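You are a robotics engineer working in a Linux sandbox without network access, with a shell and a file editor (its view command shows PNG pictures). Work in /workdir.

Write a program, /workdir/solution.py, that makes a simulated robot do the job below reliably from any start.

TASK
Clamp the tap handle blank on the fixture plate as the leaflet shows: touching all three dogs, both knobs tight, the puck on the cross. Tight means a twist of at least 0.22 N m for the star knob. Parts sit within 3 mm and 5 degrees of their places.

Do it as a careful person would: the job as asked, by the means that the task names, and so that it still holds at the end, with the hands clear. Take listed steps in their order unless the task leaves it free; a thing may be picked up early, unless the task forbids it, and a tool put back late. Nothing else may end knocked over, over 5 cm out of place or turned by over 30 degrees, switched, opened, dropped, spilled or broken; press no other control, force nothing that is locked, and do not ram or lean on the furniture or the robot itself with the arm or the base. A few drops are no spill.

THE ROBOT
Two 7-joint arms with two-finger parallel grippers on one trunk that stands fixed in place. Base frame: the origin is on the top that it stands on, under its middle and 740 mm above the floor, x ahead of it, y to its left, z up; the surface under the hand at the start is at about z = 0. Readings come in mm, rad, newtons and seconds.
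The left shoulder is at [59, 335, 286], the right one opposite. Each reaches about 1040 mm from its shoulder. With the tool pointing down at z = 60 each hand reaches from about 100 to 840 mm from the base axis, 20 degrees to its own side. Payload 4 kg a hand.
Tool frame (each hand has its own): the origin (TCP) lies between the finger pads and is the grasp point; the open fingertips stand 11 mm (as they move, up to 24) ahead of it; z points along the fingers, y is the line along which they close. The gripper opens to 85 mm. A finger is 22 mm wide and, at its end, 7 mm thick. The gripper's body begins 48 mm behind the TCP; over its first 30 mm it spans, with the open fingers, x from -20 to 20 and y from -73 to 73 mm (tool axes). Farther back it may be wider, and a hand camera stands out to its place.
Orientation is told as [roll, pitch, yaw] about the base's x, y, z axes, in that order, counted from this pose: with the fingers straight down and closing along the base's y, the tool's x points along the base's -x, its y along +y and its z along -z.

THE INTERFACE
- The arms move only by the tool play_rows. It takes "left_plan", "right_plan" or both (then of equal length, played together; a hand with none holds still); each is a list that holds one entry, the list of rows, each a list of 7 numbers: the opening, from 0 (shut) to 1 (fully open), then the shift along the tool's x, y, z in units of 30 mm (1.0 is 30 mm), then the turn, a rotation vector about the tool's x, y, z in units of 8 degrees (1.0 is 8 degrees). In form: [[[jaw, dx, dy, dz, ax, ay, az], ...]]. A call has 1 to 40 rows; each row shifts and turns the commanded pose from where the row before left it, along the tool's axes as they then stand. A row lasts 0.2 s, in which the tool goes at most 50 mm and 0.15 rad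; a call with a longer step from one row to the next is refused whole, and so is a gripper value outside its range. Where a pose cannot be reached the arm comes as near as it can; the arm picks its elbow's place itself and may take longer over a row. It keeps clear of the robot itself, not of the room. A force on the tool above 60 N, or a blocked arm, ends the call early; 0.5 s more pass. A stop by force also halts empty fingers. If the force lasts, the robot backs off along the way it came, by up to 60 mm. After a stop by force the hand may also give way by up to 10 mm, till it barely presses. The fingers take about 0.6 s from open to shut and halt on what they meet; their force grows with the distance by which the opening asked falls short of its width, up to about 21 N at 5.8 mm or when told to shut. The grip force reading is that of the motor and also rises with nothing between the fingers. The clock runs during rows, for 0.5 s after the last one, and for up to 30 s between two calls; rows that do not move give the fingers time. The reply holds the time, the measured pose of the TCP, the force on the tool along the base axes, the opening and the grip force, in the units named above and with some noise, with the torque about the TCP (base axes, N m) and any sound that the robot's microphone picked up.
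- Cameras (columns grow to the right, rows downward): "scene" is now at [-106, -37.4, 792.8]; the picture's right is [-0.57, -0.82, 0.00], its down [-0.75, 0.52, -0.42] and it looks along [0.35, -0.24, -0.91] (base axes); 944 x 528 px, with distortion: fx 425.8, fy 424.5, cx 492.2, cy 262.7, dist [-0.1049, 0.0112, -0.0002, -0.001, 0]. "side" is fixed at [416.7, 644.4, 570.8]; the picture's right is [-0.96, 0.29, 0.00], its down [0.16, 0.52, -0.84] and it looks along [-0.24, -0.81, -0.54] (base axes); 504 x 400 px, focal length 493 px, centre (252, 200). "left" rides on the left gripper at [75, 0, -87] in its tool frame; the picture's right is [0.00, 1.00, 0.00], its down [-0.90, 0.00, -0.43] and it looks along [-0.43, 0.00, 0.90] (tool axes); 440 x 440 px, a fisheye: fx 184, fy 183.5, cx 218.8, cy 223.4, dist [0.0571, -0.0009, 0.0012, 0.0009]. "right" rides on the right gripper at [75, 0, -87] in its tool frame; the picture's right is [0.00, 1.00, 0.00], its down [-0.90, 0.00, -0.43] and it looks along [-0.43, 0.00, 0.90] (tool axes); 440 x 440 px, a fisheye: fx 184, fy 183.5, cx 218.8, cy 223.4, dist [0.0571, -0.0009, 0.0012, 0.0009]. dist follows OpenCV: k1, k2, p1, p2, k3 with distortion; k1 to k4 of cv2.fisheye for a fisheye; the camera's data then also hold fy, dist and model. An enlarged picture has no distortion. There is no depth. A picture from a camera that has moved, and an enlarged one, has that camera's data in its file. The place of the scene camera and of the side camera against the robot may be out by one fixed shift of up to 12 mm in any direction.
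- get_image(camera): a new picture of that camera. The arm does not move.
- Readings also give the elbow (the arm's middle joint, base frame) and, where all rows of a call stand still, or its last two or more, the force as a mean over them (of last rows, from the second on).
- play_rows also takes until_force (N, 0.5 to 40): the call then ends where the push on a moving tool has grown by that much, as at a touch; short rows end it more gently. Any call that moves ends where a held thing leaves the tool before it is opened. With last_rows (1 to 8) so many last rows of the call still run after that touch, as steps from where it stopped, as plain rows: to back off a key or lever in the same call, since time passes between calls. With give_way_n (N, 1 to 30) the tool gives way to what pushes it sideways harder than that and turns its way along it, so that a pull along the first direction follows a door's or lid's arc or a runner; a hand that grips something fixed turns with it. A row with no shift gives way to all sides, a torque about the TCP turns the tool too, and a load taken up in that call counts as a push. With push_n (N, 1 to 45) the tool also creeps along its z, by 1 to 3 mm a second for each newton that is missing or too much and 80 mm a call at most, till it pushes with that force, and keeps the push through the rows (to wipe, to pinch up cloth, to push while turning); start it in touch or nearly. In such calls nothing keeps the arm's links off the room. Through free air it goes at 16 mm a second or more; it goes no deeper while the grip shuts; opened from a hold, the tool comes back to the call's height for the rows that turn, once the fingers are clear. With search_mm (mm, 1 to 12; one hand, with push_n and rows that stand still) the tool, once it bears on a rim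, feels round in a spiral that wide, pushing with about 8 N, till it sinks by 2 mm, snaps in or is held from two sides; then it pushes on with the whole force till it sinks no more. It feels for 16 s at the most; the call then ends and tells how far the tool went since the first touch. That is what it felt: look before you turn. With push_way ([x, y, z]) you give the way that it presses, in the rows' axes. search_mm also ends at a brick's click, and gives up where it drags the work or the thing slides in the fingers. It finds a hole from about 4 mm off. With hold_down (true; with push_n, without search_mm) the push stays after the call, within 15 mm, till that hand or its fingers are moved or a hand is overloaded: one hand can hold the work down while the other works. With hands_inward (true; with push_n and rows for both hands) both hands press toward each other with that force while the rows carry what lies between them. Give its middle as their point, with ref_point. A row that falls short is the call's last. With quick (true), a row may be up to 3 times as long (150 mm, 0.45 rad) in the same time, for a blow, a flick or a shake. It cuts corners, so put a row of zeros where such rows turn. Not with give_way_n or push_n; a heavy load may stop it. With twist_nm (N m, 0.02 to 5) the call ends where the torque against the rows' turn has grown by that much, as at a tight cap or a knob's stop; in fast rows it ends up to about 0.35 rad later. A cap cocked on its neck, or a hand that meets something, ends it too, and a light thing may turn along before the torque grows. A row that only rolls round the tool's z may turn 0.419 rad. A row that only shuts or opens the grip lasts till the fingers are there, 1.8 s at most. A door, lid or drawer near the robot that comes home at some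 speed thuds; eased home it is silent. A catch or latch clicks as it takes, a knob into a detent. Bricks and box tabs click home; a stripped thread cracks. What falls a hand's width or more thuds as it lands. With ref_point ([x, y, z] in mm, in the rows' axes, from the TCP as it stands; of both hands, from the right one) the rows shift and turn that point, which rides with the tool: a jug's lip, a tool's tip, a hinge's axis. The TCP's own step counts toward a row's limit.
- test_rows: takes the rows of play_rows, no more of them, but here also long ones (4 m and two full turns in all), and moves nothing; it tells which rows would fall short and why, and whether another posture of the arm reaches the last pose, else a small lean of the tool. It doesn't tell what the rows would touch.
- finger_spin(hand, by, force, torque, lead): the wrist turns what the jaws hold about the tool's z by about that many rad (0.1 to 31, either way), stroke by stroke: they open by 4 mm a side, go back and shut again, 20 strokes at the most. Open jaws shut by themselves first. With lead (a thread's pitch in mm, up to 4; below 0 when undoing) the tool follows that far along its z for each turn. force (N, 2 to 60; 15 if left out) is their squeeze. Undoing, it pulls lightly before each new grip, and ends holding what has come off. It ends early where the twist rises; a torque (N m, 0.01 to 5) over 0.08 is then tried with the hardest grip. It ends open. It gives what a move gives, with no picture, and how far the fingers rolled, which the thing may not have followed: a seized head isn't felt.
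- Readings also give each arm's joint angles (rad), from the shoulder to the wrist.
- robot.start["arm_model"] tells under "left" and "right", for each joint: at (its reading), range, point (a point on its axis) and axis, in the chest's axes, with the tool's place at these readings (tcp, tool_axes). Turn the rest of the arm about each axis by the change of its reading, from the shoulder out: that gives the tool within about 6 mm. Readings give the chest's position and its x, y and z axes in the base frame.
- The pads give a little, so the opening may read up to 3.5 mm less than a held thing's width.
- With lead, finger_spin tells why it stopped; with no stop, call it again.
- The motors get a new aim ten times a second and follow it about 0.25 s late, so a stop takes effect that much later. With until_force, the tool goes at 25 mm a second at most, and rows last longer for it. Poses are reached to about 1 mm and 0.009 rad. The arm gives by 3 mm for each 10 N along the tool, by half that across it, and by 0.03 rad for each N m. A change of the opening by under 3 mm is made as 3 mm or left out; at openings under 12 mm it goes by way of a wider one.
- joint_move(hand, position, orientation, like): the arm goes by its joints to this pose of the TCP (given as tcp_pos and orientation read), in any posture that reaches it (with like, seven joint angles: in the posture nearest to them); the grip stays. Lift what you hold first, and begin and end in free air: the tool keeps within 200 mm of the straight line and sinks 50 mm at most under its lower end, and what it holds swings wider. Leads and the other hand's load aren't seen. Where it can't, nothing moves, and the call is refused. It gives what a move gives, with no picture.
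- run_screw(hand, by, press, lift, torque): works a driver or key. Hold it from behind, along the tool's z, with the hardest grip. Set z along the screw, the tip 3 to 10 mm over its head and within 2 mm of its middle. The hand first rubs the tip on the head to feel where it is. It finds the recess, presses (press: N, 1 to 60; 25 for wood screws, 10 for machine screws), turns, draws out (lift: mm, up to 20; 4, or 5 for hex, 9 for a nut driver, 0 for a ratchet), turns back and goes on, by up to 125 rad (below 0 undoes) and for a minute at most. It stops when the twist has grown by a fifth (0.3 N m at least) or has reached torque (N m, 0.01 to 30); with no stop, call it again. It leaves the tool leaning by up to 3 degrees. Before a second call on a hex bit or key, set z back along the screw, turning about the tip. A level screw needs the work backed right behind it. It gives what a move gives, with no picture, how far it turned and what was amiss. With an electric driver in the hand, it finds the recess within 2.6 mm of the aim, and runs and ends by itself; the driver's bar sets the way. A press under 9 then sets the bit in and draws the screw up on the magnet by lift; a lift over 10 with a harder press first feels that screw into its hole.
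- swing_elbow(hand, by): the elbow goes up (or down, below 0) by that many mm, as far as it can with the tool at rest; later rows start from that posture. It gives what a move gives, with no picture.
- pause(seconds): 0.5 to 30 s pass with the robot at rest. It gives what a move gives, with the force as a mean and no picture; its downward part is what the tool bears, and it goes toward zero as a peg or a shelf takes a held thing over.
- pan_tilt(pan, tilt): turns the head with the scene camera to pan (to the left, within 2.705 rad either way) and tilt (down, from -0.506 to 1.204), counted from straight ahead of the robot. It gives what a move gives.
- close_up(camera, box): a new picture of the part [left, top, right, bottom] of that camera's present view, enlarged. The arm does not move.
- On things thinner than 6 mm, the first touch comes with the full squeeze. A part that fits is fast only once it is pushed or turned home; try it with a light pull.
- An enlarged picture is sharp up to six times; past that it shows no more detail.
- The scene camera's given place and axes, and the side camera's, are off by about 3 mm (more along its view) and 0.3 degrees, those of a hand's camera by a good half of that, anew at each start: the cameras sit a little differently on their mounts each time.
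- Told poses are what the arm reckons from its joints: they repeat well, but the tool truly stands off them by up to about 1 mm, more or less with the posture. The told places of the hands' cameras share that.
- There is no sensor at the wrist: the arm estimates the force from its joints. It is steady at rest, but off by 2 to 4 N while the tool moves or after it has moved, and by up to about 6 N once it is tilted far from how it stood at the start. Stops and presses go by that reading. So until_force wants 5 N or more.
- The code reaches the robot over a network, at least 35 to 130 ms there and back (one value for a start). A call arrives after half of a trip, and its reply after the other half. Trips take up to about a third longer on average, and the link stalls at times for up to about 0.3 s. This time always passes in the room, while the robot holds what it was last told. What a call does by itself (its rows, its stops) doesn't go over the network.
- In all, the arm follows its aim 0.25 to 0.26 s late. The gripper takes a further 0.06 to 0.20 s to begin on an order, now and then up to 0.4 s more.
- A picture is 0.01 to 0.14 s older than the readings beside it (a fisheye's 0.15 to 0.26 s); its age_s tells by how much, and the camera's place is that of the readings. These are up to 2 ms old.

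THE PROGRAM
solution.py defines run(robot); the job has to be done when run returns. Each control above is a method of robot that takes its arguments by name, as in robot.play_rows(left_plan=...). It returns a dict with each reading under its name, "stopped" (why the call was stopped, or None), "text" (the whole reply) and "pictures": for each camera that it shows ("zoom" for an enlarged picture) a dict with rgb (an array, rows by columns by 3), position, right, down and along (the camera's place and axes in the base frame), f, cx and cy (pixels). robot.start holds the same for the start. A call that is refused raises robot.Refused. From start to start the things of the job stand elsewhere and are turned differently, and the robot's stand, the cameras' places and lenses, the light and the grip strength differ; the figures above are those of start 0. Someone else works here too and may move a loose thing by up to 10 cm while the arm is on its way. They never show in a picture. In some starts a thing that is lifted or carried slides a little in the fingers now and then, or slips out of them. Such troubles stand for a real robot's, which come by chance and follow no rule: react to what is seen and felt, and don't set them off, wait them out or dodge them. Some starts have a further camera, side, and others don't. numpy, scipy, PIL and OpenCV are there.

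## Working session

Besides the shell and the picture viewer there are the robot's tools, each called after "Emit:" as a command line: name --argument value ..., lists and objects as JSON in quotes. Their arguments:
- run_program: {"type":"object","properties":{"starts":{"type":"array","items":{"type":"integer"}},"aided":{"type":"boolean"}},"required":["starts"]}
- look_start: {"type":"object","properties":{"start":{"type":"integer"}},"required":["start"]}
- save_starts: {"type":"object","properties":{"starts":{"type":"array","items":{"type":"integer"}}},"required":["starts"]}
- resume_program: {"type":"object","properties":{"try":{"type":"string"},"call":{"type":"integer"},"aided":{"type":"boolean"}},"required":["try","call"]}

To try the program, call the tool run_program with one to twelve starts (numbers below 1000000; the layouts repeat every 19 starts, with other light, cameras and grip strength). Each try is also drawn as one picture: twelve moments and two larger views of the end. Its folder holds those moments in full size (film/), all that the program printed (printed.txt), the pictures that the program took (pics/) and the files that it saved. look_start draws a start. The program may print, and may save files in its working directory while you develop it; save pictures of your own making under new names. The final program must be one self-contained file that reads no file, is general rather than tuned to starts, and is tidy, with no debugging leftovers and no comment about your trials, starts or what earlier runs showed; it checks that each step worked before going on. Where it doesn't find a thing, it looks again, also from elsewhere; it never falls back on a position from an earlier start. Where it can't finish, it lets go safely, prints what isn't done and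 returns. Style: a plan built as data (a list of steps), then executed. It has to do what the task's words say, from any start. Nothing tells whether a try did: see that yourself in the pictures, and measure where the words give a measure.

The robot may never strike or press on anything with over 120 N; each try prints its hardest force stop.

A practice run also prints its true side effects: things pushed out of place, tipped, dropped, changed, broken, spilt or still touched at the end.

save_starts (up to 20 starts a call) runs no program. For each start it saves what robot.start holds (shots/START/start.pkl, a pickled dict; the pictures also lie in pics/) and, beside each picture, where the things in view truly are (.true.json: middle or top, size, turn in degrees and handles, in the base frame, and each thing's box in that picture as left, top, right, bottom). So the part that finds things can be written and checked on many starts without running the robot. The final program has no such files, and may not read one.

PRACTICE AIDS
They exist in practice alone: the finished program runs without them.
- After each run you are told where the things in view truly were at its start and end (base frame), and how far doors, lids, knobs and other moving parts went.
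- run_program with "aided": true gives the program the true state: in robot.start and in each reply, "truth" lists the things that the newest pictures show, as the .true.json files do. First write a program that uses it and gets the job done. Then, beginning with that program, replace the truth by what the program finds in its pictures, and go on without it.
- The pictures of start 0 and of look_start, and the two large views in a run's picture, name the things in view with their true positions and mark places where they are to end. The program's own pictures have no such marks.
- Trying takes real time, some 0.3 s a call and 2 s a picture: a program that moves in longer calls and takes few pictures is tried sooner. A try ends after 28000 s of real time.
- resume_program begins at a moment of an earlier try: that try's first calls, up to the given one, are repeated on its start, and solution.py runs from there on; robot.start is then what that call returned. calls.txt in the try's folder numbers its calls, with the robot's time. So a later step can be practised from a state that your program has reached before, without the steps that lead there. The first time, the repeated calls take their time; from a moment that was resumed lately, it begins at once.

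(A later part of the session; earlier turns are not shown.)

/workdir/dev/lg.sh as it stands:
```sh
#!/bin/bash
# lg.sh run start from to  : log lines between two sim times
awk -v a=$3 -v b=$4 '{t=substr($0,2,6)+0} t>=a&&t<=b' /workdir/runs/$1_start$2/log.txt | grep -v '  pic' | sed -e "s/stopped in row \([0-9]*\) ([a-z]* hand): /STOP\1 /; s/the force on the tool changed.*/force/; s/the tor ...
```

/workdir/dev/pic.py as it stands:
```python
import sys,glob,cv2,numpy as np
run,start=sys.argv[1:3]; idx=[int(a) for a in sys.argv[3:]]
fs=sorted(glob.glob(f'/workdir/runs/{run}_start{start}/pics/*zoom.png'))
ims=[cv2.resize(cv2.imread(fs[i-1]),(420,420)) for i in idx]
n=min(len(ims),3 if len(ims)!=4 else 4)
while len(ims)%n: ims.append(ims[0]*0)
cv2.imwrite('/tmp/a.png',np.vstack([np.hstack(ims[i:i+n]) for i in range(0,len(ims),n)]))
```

View /workdir/runs/027_start78/film.png

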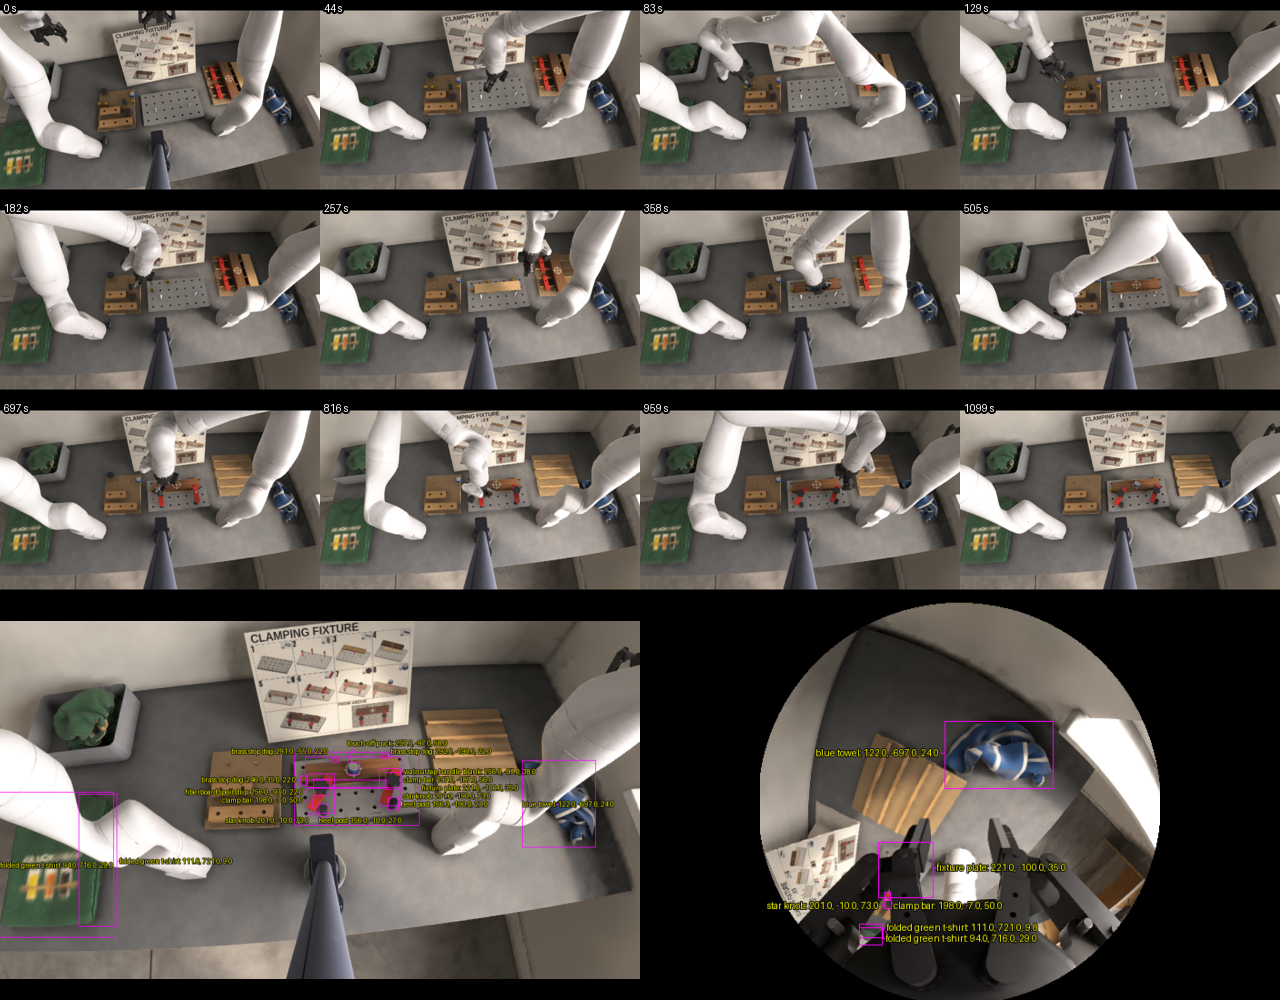

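```bash
cd /workdir; grep -nE 'STEP|LOCATE|GAPS' runs/027_start78/log.txt | tail -42 | head -30 | cut -c1-150; dev/lg.sh 027 78 690 830 170
```

```text
267:[ 281.2 c182]  LOCATE strip off [ 0.3 -0. ] 0.1 err [-0.  -0.2 -0. ] trueT0 yaw90.0 [0.77] pic 63
268:[ 281.2 c182] STEP put the blank at (-2.4, 34.9) cpu 26
296:[ 309.5 c202] STEP snug the blank at (-2.4, 34.9) cpu 26
300:[ 311.2 c204]  LOCATE blank off [ 6.2 -2.1] 1.0 err [ 0.2  1.2 -0. ] trueT0 yaw89.0 [0.65] pic 69
332:[ 350.5 c229] STEP snug the blank at (-2.4, 34.9) cpu 27
336:[ 352.3 c231]  LOCATE blank off [2.6 0.3] 0.2 err [ 1.1  0.2 -0. ] trueT0 yaw90.0 [0.59] pic 73
366:[ 390.2 c254] STEP snug the blank at (-2.4, 34.9) cpu 27
370:[ 392.8 c256]  LOCATE blank off [-0.7  0.6] 0.0 err [ 0.3  0.5 -0. ] trueT0 yaw90.0 [0.58] pic 77
380:[ 398.3 c262]  GAPS blank [-0.06, -0.13, -0.03] pic 80 dog tilts ['0', '0', '0']
381:[ 398.3 c262] STEP put the post at (-90, -65) cpu 28
412:[ 429.3 c284] STEP put the post at (90, -65) cpu 28
432:[ 454.3 c295] STEP put the post at (90, -65) cpu 32
453:[ 488.7 c307] STEP put the post at (90, -65) cpu 36
474:[ 522.5 c319] STEP put the post at (90, -65) cpu 40
504:[ 566.3 c340] STEP put the post at (90, -65) cpu 43
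536:[ 619.2 c363] STEP put the bar at (-90, -20) cpu 44
565:[ 653.5 c384] STEP put the bar at (90, -20) cpu 44
593:[ 678.0 c404] STEP put the knob at (-90, -20) cpu 45
617:[ 698.7 c421] STEP put the knob at (90, -20) cpu 45
643:[ 727.7 c440] STEP snug the blank at (-2.4, 34.9) cpu 46
647:[ 728.8 c442]  LOCATE blank off [-0.4  0. ] 0.1 err [ 0.2 -0.5 -0. ] trueT0 yaw90.0 [0.57] pic 128
657:[ 734.3 c448]  GAPS blank [-0.04, 0.16, 0.26] pic 131 dog tilts ['0', '0', '0']
658:[ 734.3 c448] STEP square the bar at (-90, -20) cpu 46
662:[ 736.2 c450]  LOCATE bar off [1.1 0.6] 0.3 err [ 0.9 -0.4 -0. ] trueT0 yaw-90.0 [0.69] pic 132
663:[ 736.2 c450] STEP square the bar at (90, -20) cpu 46
667:[ 738.2 c452]  LOCATE bar off [-0.  0.] 0.1 err [ 0.9 -0.3 -0. ] trueT0 yaw-90.0 [0.68] pic 133
668:[ 738.2 c452] STEP tighten the knob at (-90, -20) cpu 46
719:[ 847.4 c499] STEP tighten the knob at (90, -20) cpu 47
770:[ 959.1 c546] STEP put the puck at (-2.4, 34.9) cpu 47
808:[ 991.0 c573]  GAPS blank [-0.06, 0.04, 0.08] pic 147 dog tilts ['0', '0', '0']
[691.5 c412] R 10 jaw 0 -> [201.4 -9.3 122.2] [0.1 -0.1 -90.2] F [0.5 0.6 0.4] Tz -0.03 w 37.5 j [0.8 0.4 -0.4 2.1 0.3 0.7 0.1] 
[691.5 c413] HOLD knob shift [0. 0. 0.] turn [0. 0. 0.] | old err [0.4 0.4 2.4] trueT0 yaw150.0 | new err [0.4 0.4 2.4] trueT0 yaw150.0 sup 0.58 0.6 pic 119
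[692.8 c415] R 2 jaw 0 -> [200.4 -10.1 122.2] [0.1 -0.2 -89.8] F [0.1 0.6 0.] Tz 0.08 w 37.5 j [0.8 0.4 -0.4 2.1 0.3 0.7 0.1] 
[694.1 c416] R 4 jaw 0 UF7.0 -> [200.9 -9.9 107.5] [-0.4 0.5 -90.2] F [-1. 2.6 -0.5] Tz 0.1 w 37.5 j [0.8 0.4 -0.4 2.1 0.3 0.6 0.1] 
[694.1 c416] SEAT True knob err [-0.3 0.1 1.7] trueT2 yaw150.0
[695.1 c417] R 1 jaw 47 -> [200.9 -10. 107.5] [-0.4 0.5 -90.3] F [-0.4 1.4 0.] Tz 0.1 w 46.5 j [0.8 0.4 -0.4 2.1 0.3 0.6 0.1] 
[695.1 c417] INSPECT knob [200.8 -10. 80.2] T0.0 h-90.2 {'expected': np.True_}
[696.8 c418] R 6 jaw 47 -> [189.5 -27.6 180.3] [0.3 0.1 -119.7] F [0.2 1.6 0.1] Tz 0.04 w 46.5 j [0.9 0.2 -0.4 2.1 0.1 0.9 -0.2] 
[698.7 c420] R 6 jaw 47 -> [214.6 -92.3 178.8] [0.2 -0.3 -150.1] F [0. 1.2 -0.1] Tz 0.0 w 46.5 j [0.8 0.1 -0.2 2.2 0. 0.8 -0.5] 
[698.7 c421] found knob [200.9 -9.8 81.] T0.0 h-90.2 err [-0.1 0.2 0.] trueT0 yaw150.0 [0.66]
[698.7 c421] STEP put the knob at (90, -20) cpu 45
[698.7 c421] PICK left knob [364.5 262.4 24.6] T0.0 h33.5 cost 2.8 width 37.5 lean 0 0 to [200.7 -190.1 69.]
[703.0 c422] R 18 jaw 47 -> [229.3 -625.4 335.3] [-0.1 -0.3 120.3] F [0.7 2.3 -0.4] Tz -0.08 w 46.5 j [-0.4 0.1 0.7 1.7 -0.1 1.4 0.1] 
[707.2 c423] L 18 jaw 47 -> [363.7 262.5 112.] [-0.2 -0.1 -146.3] F [-0.7 0.3 0.6] Tz -0.12 w 46.5 j [0.7 0.4 0.6 2.2 -0.4 0.6 -0.4] 
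[707.2 c424] REVIEW knob moved [0.2 -0.2 -0.] err [0.7 -0.7 0.6] trueT0 yaw-146.0 [0.61, 0.0] lost []
[709.7 c425] L 9 jaw 47 UF7.0 -> [365.5 262.5 73.3] [-0.2 -0.1 -146.3] F [-1.1 1. 1.6] Tz 0.09 w 46.5 j [0.6 0.5 0.5 2.3 -0.5 0.5 -0.3] 
[711.7 c426] L 7 jaw 47 UF7.0 -> [365. 262.3 47.3] [0.2 0.3 -145.9] F [-1.1 1.2 1.3] Tz -0.05 w 46.5 j [0.5 0.5 0.4 2.3 -0.6 0.4 -0.2] 
[713.3 c427] L 1 jaw 0 -> [365. 262.3 47.4] [0.2 0.3 -145.9] F [-1.2 1.3 1.7] Tz -0.05 w 37.5 j [0.5 0.5 0.4 2.3 -0.6 0.4 -0.2] 
[714.7 c428] L 4 jaw 0 UF12 -> [364.4 261.7 62.9] [0.2 0.2 -145.9] F [-1.6 1.4 -1.4] Tz -0.04 w 37.5 j [0.6 0.5 0.5 2.3 -0.5 0.5 -0.3] 
[715.8 c429] L 3 jaw 0 -> [365.1 262.8 121.8] [0.2 0.3 -145.9] F [0. 1.3 -0.7] Tz -0.2 w 37.5 j [0.7 0.3 0.6 2.2 -0.3 0.7 -0.4] 
[720.2 c430] L 18 jaw 0 -> [201.5 -191.6 123.5] [-0.2 0.1 90.] F [0. 2. -0.4] Tz -0.05 w 37.5 j [1.3 0.7 -0. 1.4 0. 1. 0.3] 
[720.2 c431] HOLD knob shift [0. 0. 0.] turn [0. 0. 0.] | old err [0.6 -0.1 0.8] trueT1 yaw90.0 | new err [0.6 -0.1 0.8] trueT1 yaw90.0 sup 0.64 0.63 pic 124
[721.4 c433] L 2 jaw 0 -> [202.3 -191.3 123.1] [0.3 0.1 90.1] F [-0.9 0.3 0.] Tz -0.15 w 37.5 j [1.3 0.7 -0. 1.4 0. 1. 0.3] 
[723.0 c434] L 5 jaw 0 UF7.0 -> [202.2 -190.2 107.8] [-0.1 0. 90.1] F [-1.2 0.6 -0.1] Tz -0.01 w 37.5 j [1.3 0.7 -0. 1.4 0. 1. 0.3] 
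[724.0 c435] L 2 jaw 0 -> [201.9 -191.2 107.5] [-0.1 0. 90.1] F [-1.7 0.3 0.5] Tz 0.01 w 37.5 j [1.3 0.7 -0. 1.4 0. 1. 0.3] 
[724.0 c435] SEAT True knob err [-0.1 -0.7 0.8] trueT1 yaw90.0
[724.9 c436] L 1 jaw 47 -> [201.9 -191.3 107.5] [-0.1 0. 90.1] F [-1.6 0.2 0.7] Tz 0.0 w 46.5 j [1.3 0.7 -0. 1.4 0. 1. 0.3] 
[724.9 c436] INSPECT knob [201.9 -190.7 80.3] T0.0 h90.1 {'expected': np.True_}
[726.1 c437] L 3 jaw 47 -> [202.9 -169.5 178.8] [0.2 -0.1 90.] F [-1. 0.8 0.] Tz 0.0 w 46.5 j [1.3 0.6 0. 1.4 -0. 1.1 0.3] 
[727.7 c439] L 5 jaw 47 -> [254.3 -126.6 178.] [0. -0.1 120.1] F [-0.6 -0.3 0.1] Tz -0.08 w 46.5 j [1.3 0.6 0.1 1.5 -0.1 1.1 -0.] 
[727.7 c440] found knob [201.2 -189.8 81.2] T0.0 h89.7 err [0.2 0.2 0.2] trueT0 yaw90.0 [0.68]
[727.7 c440] STEP snug the blank at (-2.4, 34.9) cpu 46
[727.7 c440] HANDVIEW [257.5 -97.2 38.] 139.98925736170204
[728.8 c441] L 2 jaw 47 -> [256.6 -96. 195.2] [0. 0.1 120.] F [-0.6 -0.1 -0.8] Tz -0.03 w 46.5 j [1.2 0.5 0.1 1.6 -0.1 1.1 -0.] 
[728.8 c442] LOCATE blank off [-0.4 0.] 0.1 err [0.2 -0.5 -0.] trueT0 yaw90.0 [0.57] pic 128
[728.8 c442] HANDVIEW [246.6 20.7 29.] 42
[730.8 c443] L 6 jaw 47 -> [236. 57.8 118.] [0.1 0.2 149.9] F [-0.6 -0.4 0.] Tz 0.05 w 46.5 j [1.2 0.3 0.3 2.2 -0.2 0.6 -0.3] 
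[730.8 c444] HANDVIEW [277.4 -55.4 29.] 42
[732.6 c445] L 6 jaw 47 -> [239.8 -44.3 117.4] [-0.2 -0.3 119.9] F [-0.6 2. 1.2] Tz -0.05 w 46.5 j [1.2 0.5 0.1 1.9 -0.1 0.8 0.] 
[732.6 c446] HANDVIEW [277. -190.4 29.] 42
[734.3 c447] L 5 jaw 47 -> [276.9 -168.2 119.1] [0.1 0.1 90.] F [-0.2 1.2 0.4] Tz -0.13 w 46.5 j [1.2 0.7 -0. 1.4 0. 1. 0.4] 
[734.3 c448] GAPS blank [-0.04, 0.16, 0.26] pic 131 dog tilts ['0', '0', '0']
[734.3 c448] STEP square the bar at (-90, -20) cpu 46
[734.3 c448] HANDVIEW [197.8 -9.8 55.7] 69.27128425310542
[736.2 c449] L 6 jaw 47 -> [206.8 6.6 155.] [-0.4 0.2 59.9] F [-0.3 0.5 0.5] Tz -0.07 w 46.5 j [1. 0.3 -0.2 2. 0.1 0.8 0.9] 
[736.2 c450] LOCATE bar off [1.1 0.6] 0.3 err [0.9 -0.4 -0.] trueT0 yaw-90.0 [0.69] pic 132
[736.2 c450] STEP square the bar at (90, -20) cpu 46
[736.2 c450] HANDVIEW [196.3 -190.7 55.3] 69.27128425310542
[738.2 c451] L 6 jaw 47 -> [206. -175.3 153.9] [0.5 -0.2 60.1] F [-0.8 1.3 -0.1] Tz 0.0 w 46.5 j [1.2 0.7 -0.2 1.4 0.1 1.1 0.7] 
[738.2 c452] LOCATE bar off [-0. 0.] 0.1 err [0.9 -0.3 -0.] trueT0 yaw-90.0 [0.68] pic 133
[738.2 c452] STEP tighten the knob at (-90, -20) cpu 46
[743.1 c453] L 21 jaw 50 -> [202.4 -9.9 159.4] [0.4 0.1 -150.3] F [-0.1 -0.1 0.9] Tz -0.08 w 50.4 j [1.6 0.4 0.5 2. -0.2 0.8 -1.4] 
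[743.1 c454] REVIEW knob moved [-1. -0.2 0.] err [0. -0.3 0.] trueT0 yaw150.0 [0.21, 0.08, 0.48, 0.63, 0.0] lost []
[745.9 c455] L 10 jaw 50 UF7.0 -> [200.5 -10.5 118.5] [0. -0.2 -150.4] F [0. 0.9 1.6] Tz 0.0 w 50.4 j [1.5 0.4 0.5 2.1 -0.3 0.7 -1.4] 
[747.6 c456] L 6 jaw 50 UF7.0 -> [200.7 -9.9 93.5] [-0.3 0.1 -150.4] F [-0.8 0.1 1.2] Tz -0.12 w 50.4 j [1.5 0.5 0.5 2.1 -0.4 0.7 -1.3] 
[749.3 c457] L 1 jaw 0 -> [200.8 -10.1 93.7] [-0.2 0. -150.4] F [-0.2 0.5 1.1] Tz -0.09 w 37.3 j [1.5 0.5 0.5 2.1 -0.4 0.7 -1.3] 
[754.1 c458] L 11 jaw 0 {'twist_nm': 0.25} -> [200.6 -10.1 93.] [0. -0.2 -30.6] F [-1.8 3.5 1.3] Tz 0.07 w 37.3 j [0.4 0.9 -1.3 2. 1.1 1.1 1.5] 
[755.3 c459] L 1 jaw 50 -> [200.7 -10.2 92.8] [0.4 0. -30.6] F [-1. 1.2 0.2] Tz 0.02 w 50.8 j [0.4 0.9 -1.3 2. 1.1 1.1 1.5] 
[758.9 c460] L 11 jaw 50 -> [200.5 -10.7 92.5] [0. 0.1 -150.1] F [-0.4 1.7 0.7] Tz -0.07 w 50.8 j [1.9 0.7 1.1 2.1 -0.8 0.9 -0.8] 
[760.0 c461] L 1 jaw 0 -> [200.5 -10.2 92.6] [-0.1 0.2 -150.4] F [-0.7 1. 0.4] Tz -0.13 w 37.3 j [1.9 0.7 1.1 2.1 -0.8 0.9 -0.8] 
[765.3 c462] L 11 jaw 0 {'twist_nm': 0.25} -> [201. -10.4 92.] [0. -0.3 -30.6] F [-3.6 3.2 -0.2] Tz -0.08 w 37.3 j [0.4 0.9 -1.3 2. 1.1 1.1 1.5] 
[766.3 c463] L 1 jaw 50 -> [200.7 -10.3 91.1] [0.1 0.1 -30.6] F [-0.3 1.2 0.2] Tz -0.02 w 50.8 j [0.4 0.9 -1.3 2. 1.1 1.1 1.5] 
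[769.8 c464] L 11 jaw 50 -> [200.4 -10.9 92.] [0. 0.2 -150.1] F [-1.6 0.2 0.7] Tz -0.09 w 50.8 j [1.9 0.7 1.1 2.1 -0.8 0.9 -0.9] 
[771.5 c465] L 1 jaw 0 -> [200.7 -10. 92.] [0. 0.2 -150.4] F [-1. 1.1 0.1] Tz -0.01 w 37.3 j [1.9 0.7 1.1 2.1 -0.8 0.9 -0.8] 
[775.0 c466] L 11 jaw 0 {'twist_nm': 0.25} -> [201.2 -10.2 91.4] [0. -0.3 -30.6] F [-2.7 2.9 1.] Tz 0.01 w 37.3 j [0.4 0.9 -1.3 2. 1. 1.1 1.5] 
[777.0 c467] L 1 jaw 50 -> [201.3 -10.2 91.4] [0. -0.4 -30.7] F [-1.8 -0.2 0.4] Tz -0.01 w 50.8 j [0.4 0.9 -1.3 2. 1. 1.1 1.5] 
[780.8 c468] L 11 jaw 50 -> [201.1 -10.9 90.9] [-0.1 0.1 -150.3] F [-1. 1.4 0.5] Tz -0.04 w 50.8 j [1.9 0.7 1.1 2.1 -0.8 0.9 -0.8] 
[782.3 c469] L 1 jaw 0 -> [200.5 -10.3 90.7] [-0.3 0.1 -150.3] F [-1.7 2.5 0.4] Tz -0.08 w 37.3 j [1.9 0.7 1.1 2.1 -0.8 0.9 -0.9] 
[785.8 c470] L 11 jaw 0 {'twist_nm': 0.25} -> [201.5 -10.4 90.4] [0. -0.2 -30.8] F [-2.5 4.8 1.6] Tz -0.02 w 37.3 j [0.4 0.9 -1.3 2. 1. 1.1 1.5] 
[787.4 c471] L 1 jaw 50 -> [201.5 -10.5 90.4] [-0.1 -0.2 -30.6] F [-0.8 0.3 1.6] Tz -0.08 w 50.8 j [0.4 0.9 -1.3 2. 1. 1.1 1.5] 
[791.0 c472] L 11 jaw 50 -> [200.8 -11.1 90.] [-0.2 0. -150.5] F [-0.3 0.1 0.3] Tz -0.04 w 50.8 j [1.8 0.6 1. 2.1 -0.7 0.8 -0.9] 
[792.7 c473] L 1 jaw 0 -> [200.8 -10.2 89.3] [-0.3 0. -150.8] F [0.3 -0.2 0.6] Tz -0.09 w 37.3 j [1.8 0.6 1. 2.1 -0.7 0.8 -0.9] 
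[796.8 c474] L 11 jaw 0 {'twist_nm': 0.25} -> [201. -10.3 88.7] [0. -0.2 -30.3] F [-2.5 1. 0.9] Tz -0.02 w 37.3 j [0.4 0.8 -1.2 2.1 1. 1. 1.5] 
[797.8 c475] L 1 jaw 50 -> [201.1 -10.5 88.6] [0.5 -0.1 -30.3] F [-1.4 0.5 0.5] Tz -0.06 w 50.8 j [0.4 0.8 -1.2 2. 1. 1. 1.5] 
[801.4 c476] L 11 jaw 50 -> [200.5 -10.3 88.2] [-0.1 0.2 -150.] F [0.3 1.1 -0.6] Tz -0.05 w 50.8 j [1.9 0.7 1. 2.1 -0.8 0.8 -0.9] 
[802.5 c477] L 1 jaw 0 -> [200.5 -10.2 88.4] [0. 0.2 -150.] F [-0.9 2.4 1.3] Tz 0.01 w 37.3 j [1.9 0.7 1. 2.1 -0.8 0.8 -0.9] 
[806.1 c478] L 11 jaw 0 {'twist_nm': 0.25} -> [201.2 -10.2 87.8] [0.1 -0.4 -30.6] F [-0.3 3.1 0.8] Tz -0.06 w 37.3 j [0.4 0.9 -1.2 2.1 1. 1. 1.5] 
[807.1 c479] L 1 jaw 50 -> [200.6 -10.5 87.3] [0.3 0.3 -30.6] F [-0.3 0.7 1.1] Tz -0.06 w 50.8 j [0.4 0.9 -1.2 2. 1. 1. 1.5] 
[810.7 c480] L 11 jaw 50 -> [201.1 -10.4 87.8] [-0.1 0.1 -150.2] F [-0.1 2.9 0.9] Tz -0.04 w 50.8 j [1.8 0.6 1. 2.1 -0.8 0.8 -0.9] 
[812.4 c481] L 1 jaw 0 -> [200.8 -10.2 87.6] [-0.2 0.1 -150.4] F [-0.1 0.9 0.] Tz -0.08 w 37.3 j [1.8 0.6 1. 2.1 -0.8 0.8 -0.9] 
[816.0 c482] L 11 jaw 0 {'twist_nm': 0.25} -> [201.1 -10.3 86.9] [0. -0.2 -30.9] F [-1.2 4.7 2.3] Tz -0.01 w 37.3 j [0.4 0.9 -1.2 2.1 1. 1. 1.5] 
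[817.0 c483] L 1 jaw 50 -> [201.3 -10.4 85.8] [0.4 0. -30.5] F [-0.7 1. 1.1] Tz -0.14 w 50.8 j [0.4 0.9 -1.2 2. 1. 1. 1.5] 
[820.5 c484] L 11 jaw 50 -> [200.3 -10.8 86.7] [-0.3 0.1 -150.4] F [-0.3 1. 0.4] Tz -0.09 w 50.8 j [1.9 0.7 1. 2.1 -0.8 0.8 -0.9] 
[822.0 c485] L 1 jaw 0 -> [200.8 -9.9 86.6] [-0.4 0.1 -150.4] F [-0.2 3.8 0.6] Tz 0.0 w 37.3 j [1.9 0.7 1. 2.1 -0.8 0.9 -0.9] 
[825.6 c486] L 11 jaw 0 {'twist_nm': 0.25} -> [201. -10.2 86.] [-0.2 -0.3 -30.9] F [-1.2 4.6 1.3] Tz 0.0 w 37.3 j [0.4 0.8 -1.2 2.1 1. 1. 1.5] 
[827.4 c487] L 1 jaw 50 -> [201. -10.4 86.] [-0.2 -0.3 -31.2] F [-1.1 1.8 0.9] Tz -0.09 w 50.8 j [0.4 0.8 -1.2 2.1 1. 1. 1.5] 
```

```bash
cd /workdir; f() { dev/lg.sh 027 $1 $2 $3 230 | sed 's/ j \[[^]]*\]//' ; }; f 78 827 848; echo; f 78 930 960; echo ==76;  f 76 672 694; echo; f 76 780 812 | head -30; python dev/pic.py 027 78 134 135 136 137 138 139 140 141
```

```text
[827.4 c487] L 1 jaw 50 -> [201. -10.4 86.] [-0.2 -0.3 -31.2] F [-1.1 1.8 0.9] Tz -0.09 w 50.8 
[831.1 c488] L 11 jaw 50 -> [200.4 -10.8 85.4] [0. 0.1 -150.3] F [0.4 1.6 -0.1] Tz -0.11 w 50.8 
[832.5 c489] L 1 jaw 0 -> [200.2 -10.3 85.3] [-0.1 0.1 -150.4] F [-2.7 1.9 -0.2] Tz -0.09 w 37.3 
[835.7 c490] L 11 jaw 0 {'twist_nm': 0.25} -> [201.3 -9.9 84.8] [-0.1 -0.3 33.] F [-0.6 2.1 0.4] Tz 0.08 w 37.5 STOP10 torque
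[836.6 c491] L 1 jaw 50 -> [201.4 -9.9 84.7] [0. -0.3 33.1] F [-0.4 1.5 0.3] Tz -0.03 w 50.8 
[838.1 c492] L 1 jaw 0 -> [201.4 -9.9 84.8] [-0.1 -0.3 33.1] F [-0.2 1.9 0.6] Tz -0.01 w 37.5 
[841.5 c493] L 26 jaw 0 {'twist_nm': 0.4} -> [201.4 -9.9 84.8] [-0.1 -0.3 26.2] F [-0.5 -0.2 0.2] Tz -0.01 w 37.5 STOP9 torque
[842.6 c494] L 1 jaw 50 -> [201.4 -9.9 84.8] [-0.1 -0.3 26.2] F [-0.6 -0.2 0.1] Tz -0.05 w 50.8 
[843.8 c495] L 3 jaw 50 -> [200.7 -9.6 150.1] [-0.2 -0.3 26.2] F [0.3 -0.4 0.3] Tz -0.04 w 50.8 
[843.8 c495] INSPECT knob [201.9 -10.4 73.5] T0.0 h26.2 {'expected': True}
[844.8 c496] L 2 jaw 50 -> [220.1 -0.5 171.3] [0.2 0.1 29.8] F [-1.2 1.2 -0.5] Tz -0.08 w 50.8 
[847.4 c498] L 10 jaw 50 -> [279.8 20.1 171.8] [-0.1 0.3 90.3] F [-0.9 0.5 1.7] Tz 0.01 w 50.8 
[847.4 c499] found knob [201.8 -10. 74.8] T0.0 h27.2 err [0.8 -0. 1.8] trueT0 yaw-153.0 [0.69]
[847.4 c499] STEP tighten the knob at (90, -20) cpu 47

[930.7 c532] L 1 jaw 0 -> [201.3 -189.7 86.6] [-0.3 -0.1 -150.5] F [-0.5 0. 0.6] Tz -0.01 w 37.5 
[934.4 c533] L 11 jaw 0 {'twist_nm': 0.25} -> [200.5 -190. 85.9] [-0.3 -0.1 -31.] F [-2.2 -1.7 0.8] Tz -0.01 w 37.3 
[935.4 c534] L 1 jaw 50 -> [201.4 -189.5 85.] [0.2 0.2 -30.5] F [0.2 -0.4 1.2] Tz -0.07 w 50.8 
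[939.2 c535] L 11 jaw 50 -> [201.4 -189.4 85.5] [0. -0.3 -150.3] F [-1.3 1.3 0.4] Tz -0.09 w 50.8 
[940.9 c536] L 1 jaw 0 -> [201.6 -189.8 85.4] [0.1 -0.2 -150.4] F [0. 0.7 1.9] Tz -0.09 w 37.3 
[945.2 c537] L 11 jaw 0 {'twist_nm': 0.25} -> [200.6 -190.1 85.1] [0. 0.1 -1.6] F [-0.5 0.2 0.9] Tz -0.24 w 37.3 STOP11 torque
[946.3 c538] L 1 jaw 50 -> [200.6 -190.1 85.1] [0. 0. -1.5] F [-0.5 1.4 0.6] Tz -0.12 w 50.8 
[947.3 c539] L 1 jaw 0 -> [200.6 -190.1 85.2] [0. 0.1 -1.5] F [-0.5 1.6 1.6] Tz -0.08 w 37.3 
[952.0 c540] L 26 jaw 0 {'twist_nm': 0.4} -> [200.7 -190. 85.2] [0.1 0.1 -11.1] F [0.5 1. 0.] Tz 0.17 w 37.3 STOP10 torque
[953.1 c541] L 1 jaw 50 -> [200.7 -190. 85.1] [0. 0.1 -11.] F [-1.2 0.8 0.4] Tz -0.09 w 50.8 
[954.3 c542] L 3 jaw 50 -> [200.6 -189.5 150.3] [0. 0.1 -11.] F [-0.4 1.9 -0.4] Tz -0.13 w 50.8 
[954.3 c542] INSPECT knob [201.4 -190.4 73.5] T0.0 h-11.0 {'expected': True}
[955.4 c543] L 3 jaw 50 -> [222.2 -191.5 171.3] [0. -0.1 -0.2] F [-1.8 0.4 1.8] Tz -0.11 w 50.8 
[959.1 c545] L 14 jaw 50 -> [201.2 -205.3 171.9] [0.2 -0.2 90.1] F [-0.6 0.6 0.] Tz -0.03 w 50.8 
[959.1 c546] found knob [202.1 -189.9 73.8] T0.0 h-10.9 err [1.1 0.1 0.8] trueT0 yaw109.0 [0.66]
[959.1 c546] STEP put the puck at (-2.4, 34.9) cpu 47
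[959.1 c546] PICK left puck [322.9 104.2 18.8] T0.0 h-1.1 cost 3.1 width 30 lean 0 0 to [256.6 -98.1 50.]
==76
[672.2 c437] R 11 jaw 50 -> [339.1 -142.3 95.6] [0.1 0. -11.] F [-0.5 1.3 -0.5] Tz 0.14 w 50.4 
[673.4 c438] R 1 jaw 0 -> [339.1 -141.6 95.3] [0. 0. -11.2] F [0.4 3.5 -0.5] Tz 0.06 w 37.6 
[677.2 c439] R 11 jaw 0 {'twist_nm': 0.25} -> [339.1 -141.8 94.4] [-0.3 0. 153.4] F [0. 1.5 0.3] Tz 0.03 w 37.6 STOP10 torque
[678.2 c440] R 1 jaw 50 -> [339. -141.8 94.4] [-0.3 0. 153.4] F [-0.1 0.6 0.4] Tz 0.02 w 50.4 
[679.8 c441] R 1 jaw 0 -> [339.1 -141.8 94.4] [-0.3 0. 153.4] F [-0.1 0.7 0.3] Tz 0.04 w 37.6 
[687.2 c442] R 26 jaw 0 {'twist_nm': 0.4} -> [339. -141.8 94.4] [-0.3 0.2 134.1] F [0.2 1.1 -1.] Tz 0.01 w 37.6 STOP19 torque
[688.2 c443] R 1 jaw 50 -> [339. -141.8 94.3] [-0.3 0.1 134.1] F [-0.1 0.7 -1.1] Tz 0.12 w 50.4 
[689.4 c444] R 3 jaw 50 -> [338.9 -142.1 159.9] [-0.4 0.1 134.1] F [0. 0.7 -0.8] Tz -0.04 w 50.4 
[689.4 c444] INSPECT knob [340.2 -142.4 73.5] T0.0 h134.1 {'expected': True}
[691.5 c445] R 8 jaw 50 -> [318.9 -142.3 172.1] [0. -0.1 -179.7] F [0.7 0.8 -0.5] Tz -0.06 w 50.4 
[694.0 c447] R 9 jaw 50 -> [303.2 -118.2 172.1] [0. -0.1 -120.1] F [-0.6 -0.3 -0.2] Tz 0.1 w 50.4 
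[694.0 c448] found knob [339.3 -142.2 73.9] T0.0 h134.2 err [0.3 -0.2 0.9] trueT0 yaw-106.0 [0.62]
[694.0 c448] STEP tighten the knob at (90, -20) cpu 33

[781.2 c480] R 11 jaw 50 -> [164.4 -105.1 95.4] [0. 0.2 -11.3] F [-0.1 1.2 0.] Tz 0.07 w 50.4 
[783.0 c481] R 1 jaw 0 -> [164.2 -105.4 95.3] [-0.1 0.2 -11.4] F [0.7 0.6 -0.1] Tz 0.1 w 37.6 
[786.7 c482] R 11 jaw 0 {'twist_nm': 0.25} -> [162.7 -104.4 93.6] [-0.1 -0.4 108.5] F [-8.1 3.9 -0.8] Tz 0.11 w 37.6 
[788.7 c483] R 1 jaw 50 -> [162.7 -104.3 93.7] [-0.2 -0.4 108.1] F [-1.3 1.7 -2.] Tz 0.06 w 50.4 
[792.3 c484] R 11 jaw 50 -> [164.3 -105. 94.3] [0.2 0.3 -11.2] F [-0.4 0. -0.1] Tz 0.01 w 50.4 
[793.3 c485] R 1 jaw 0 -> [164.4 -105.3 94.3] [0.1 0.3 -11.2] F [0.6 -0.4 0.5] Tz -0.01 w 37.6 
[796.4 c486] R 11 jaw 0 {'twist_nm': 0.25} -> [163. -106.3 93.3] [-0.4 0. -97.7] F [-0.6 -0.2 0.2] Tz 0.08 w 37.2 STOP5 torque
[797.3 c487] R 1 jaw 50 -> [163. -106.2 93.4] [-0.4 0.1 -97.6] F [-0.6 1. -1.6] Tz 0.1 w 50.4 
[799.0 c488] R 1 jaw 0 -> [162.9 -106.3 93.4] [-0.4 0. -97.6] F [-0.6 1.3 -1.5] Tz 0.11 w 37.2 
[804.7 c489] R 26 jaw 0 {'twist_nm': 0.4} -> [162.2 -106.3 93.3] [-0.4 0. -127.4] F [-3.6 0.2 -0.4] Tz 0.1 w 37.2 
[805.9 c490] R 1 jaw 50 -> [163.2 -106.4 93.4] [-0.4 0. -127.4] F [-0.7 -0.5 -0.6] Tz 0.06 w 50.4 
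[808.0 c491] R 6 jaw 50 -> [162.8 -106.3 93.6] [0. 0.6 -7.2] F [-0.8 0.3 -0.9] Tz 0.18 w 50.4 
[809.6 c492] R 1 jaw 0 -> [162.7 -105.2 93.7] [0.1 0.5 -7.3] F [-0.2 3.4 -1.1] Tz 0.21 w 37.6 
[811.9 c493] R 11 jaw 0 {'twist_nm': 0.25} -> [163.2 -105.1 92.4] [-0.5 -0.1 -117.5] F [-0.4 2.5 -1.] Tz -0.2 w 37.2 STOP6 torque
```

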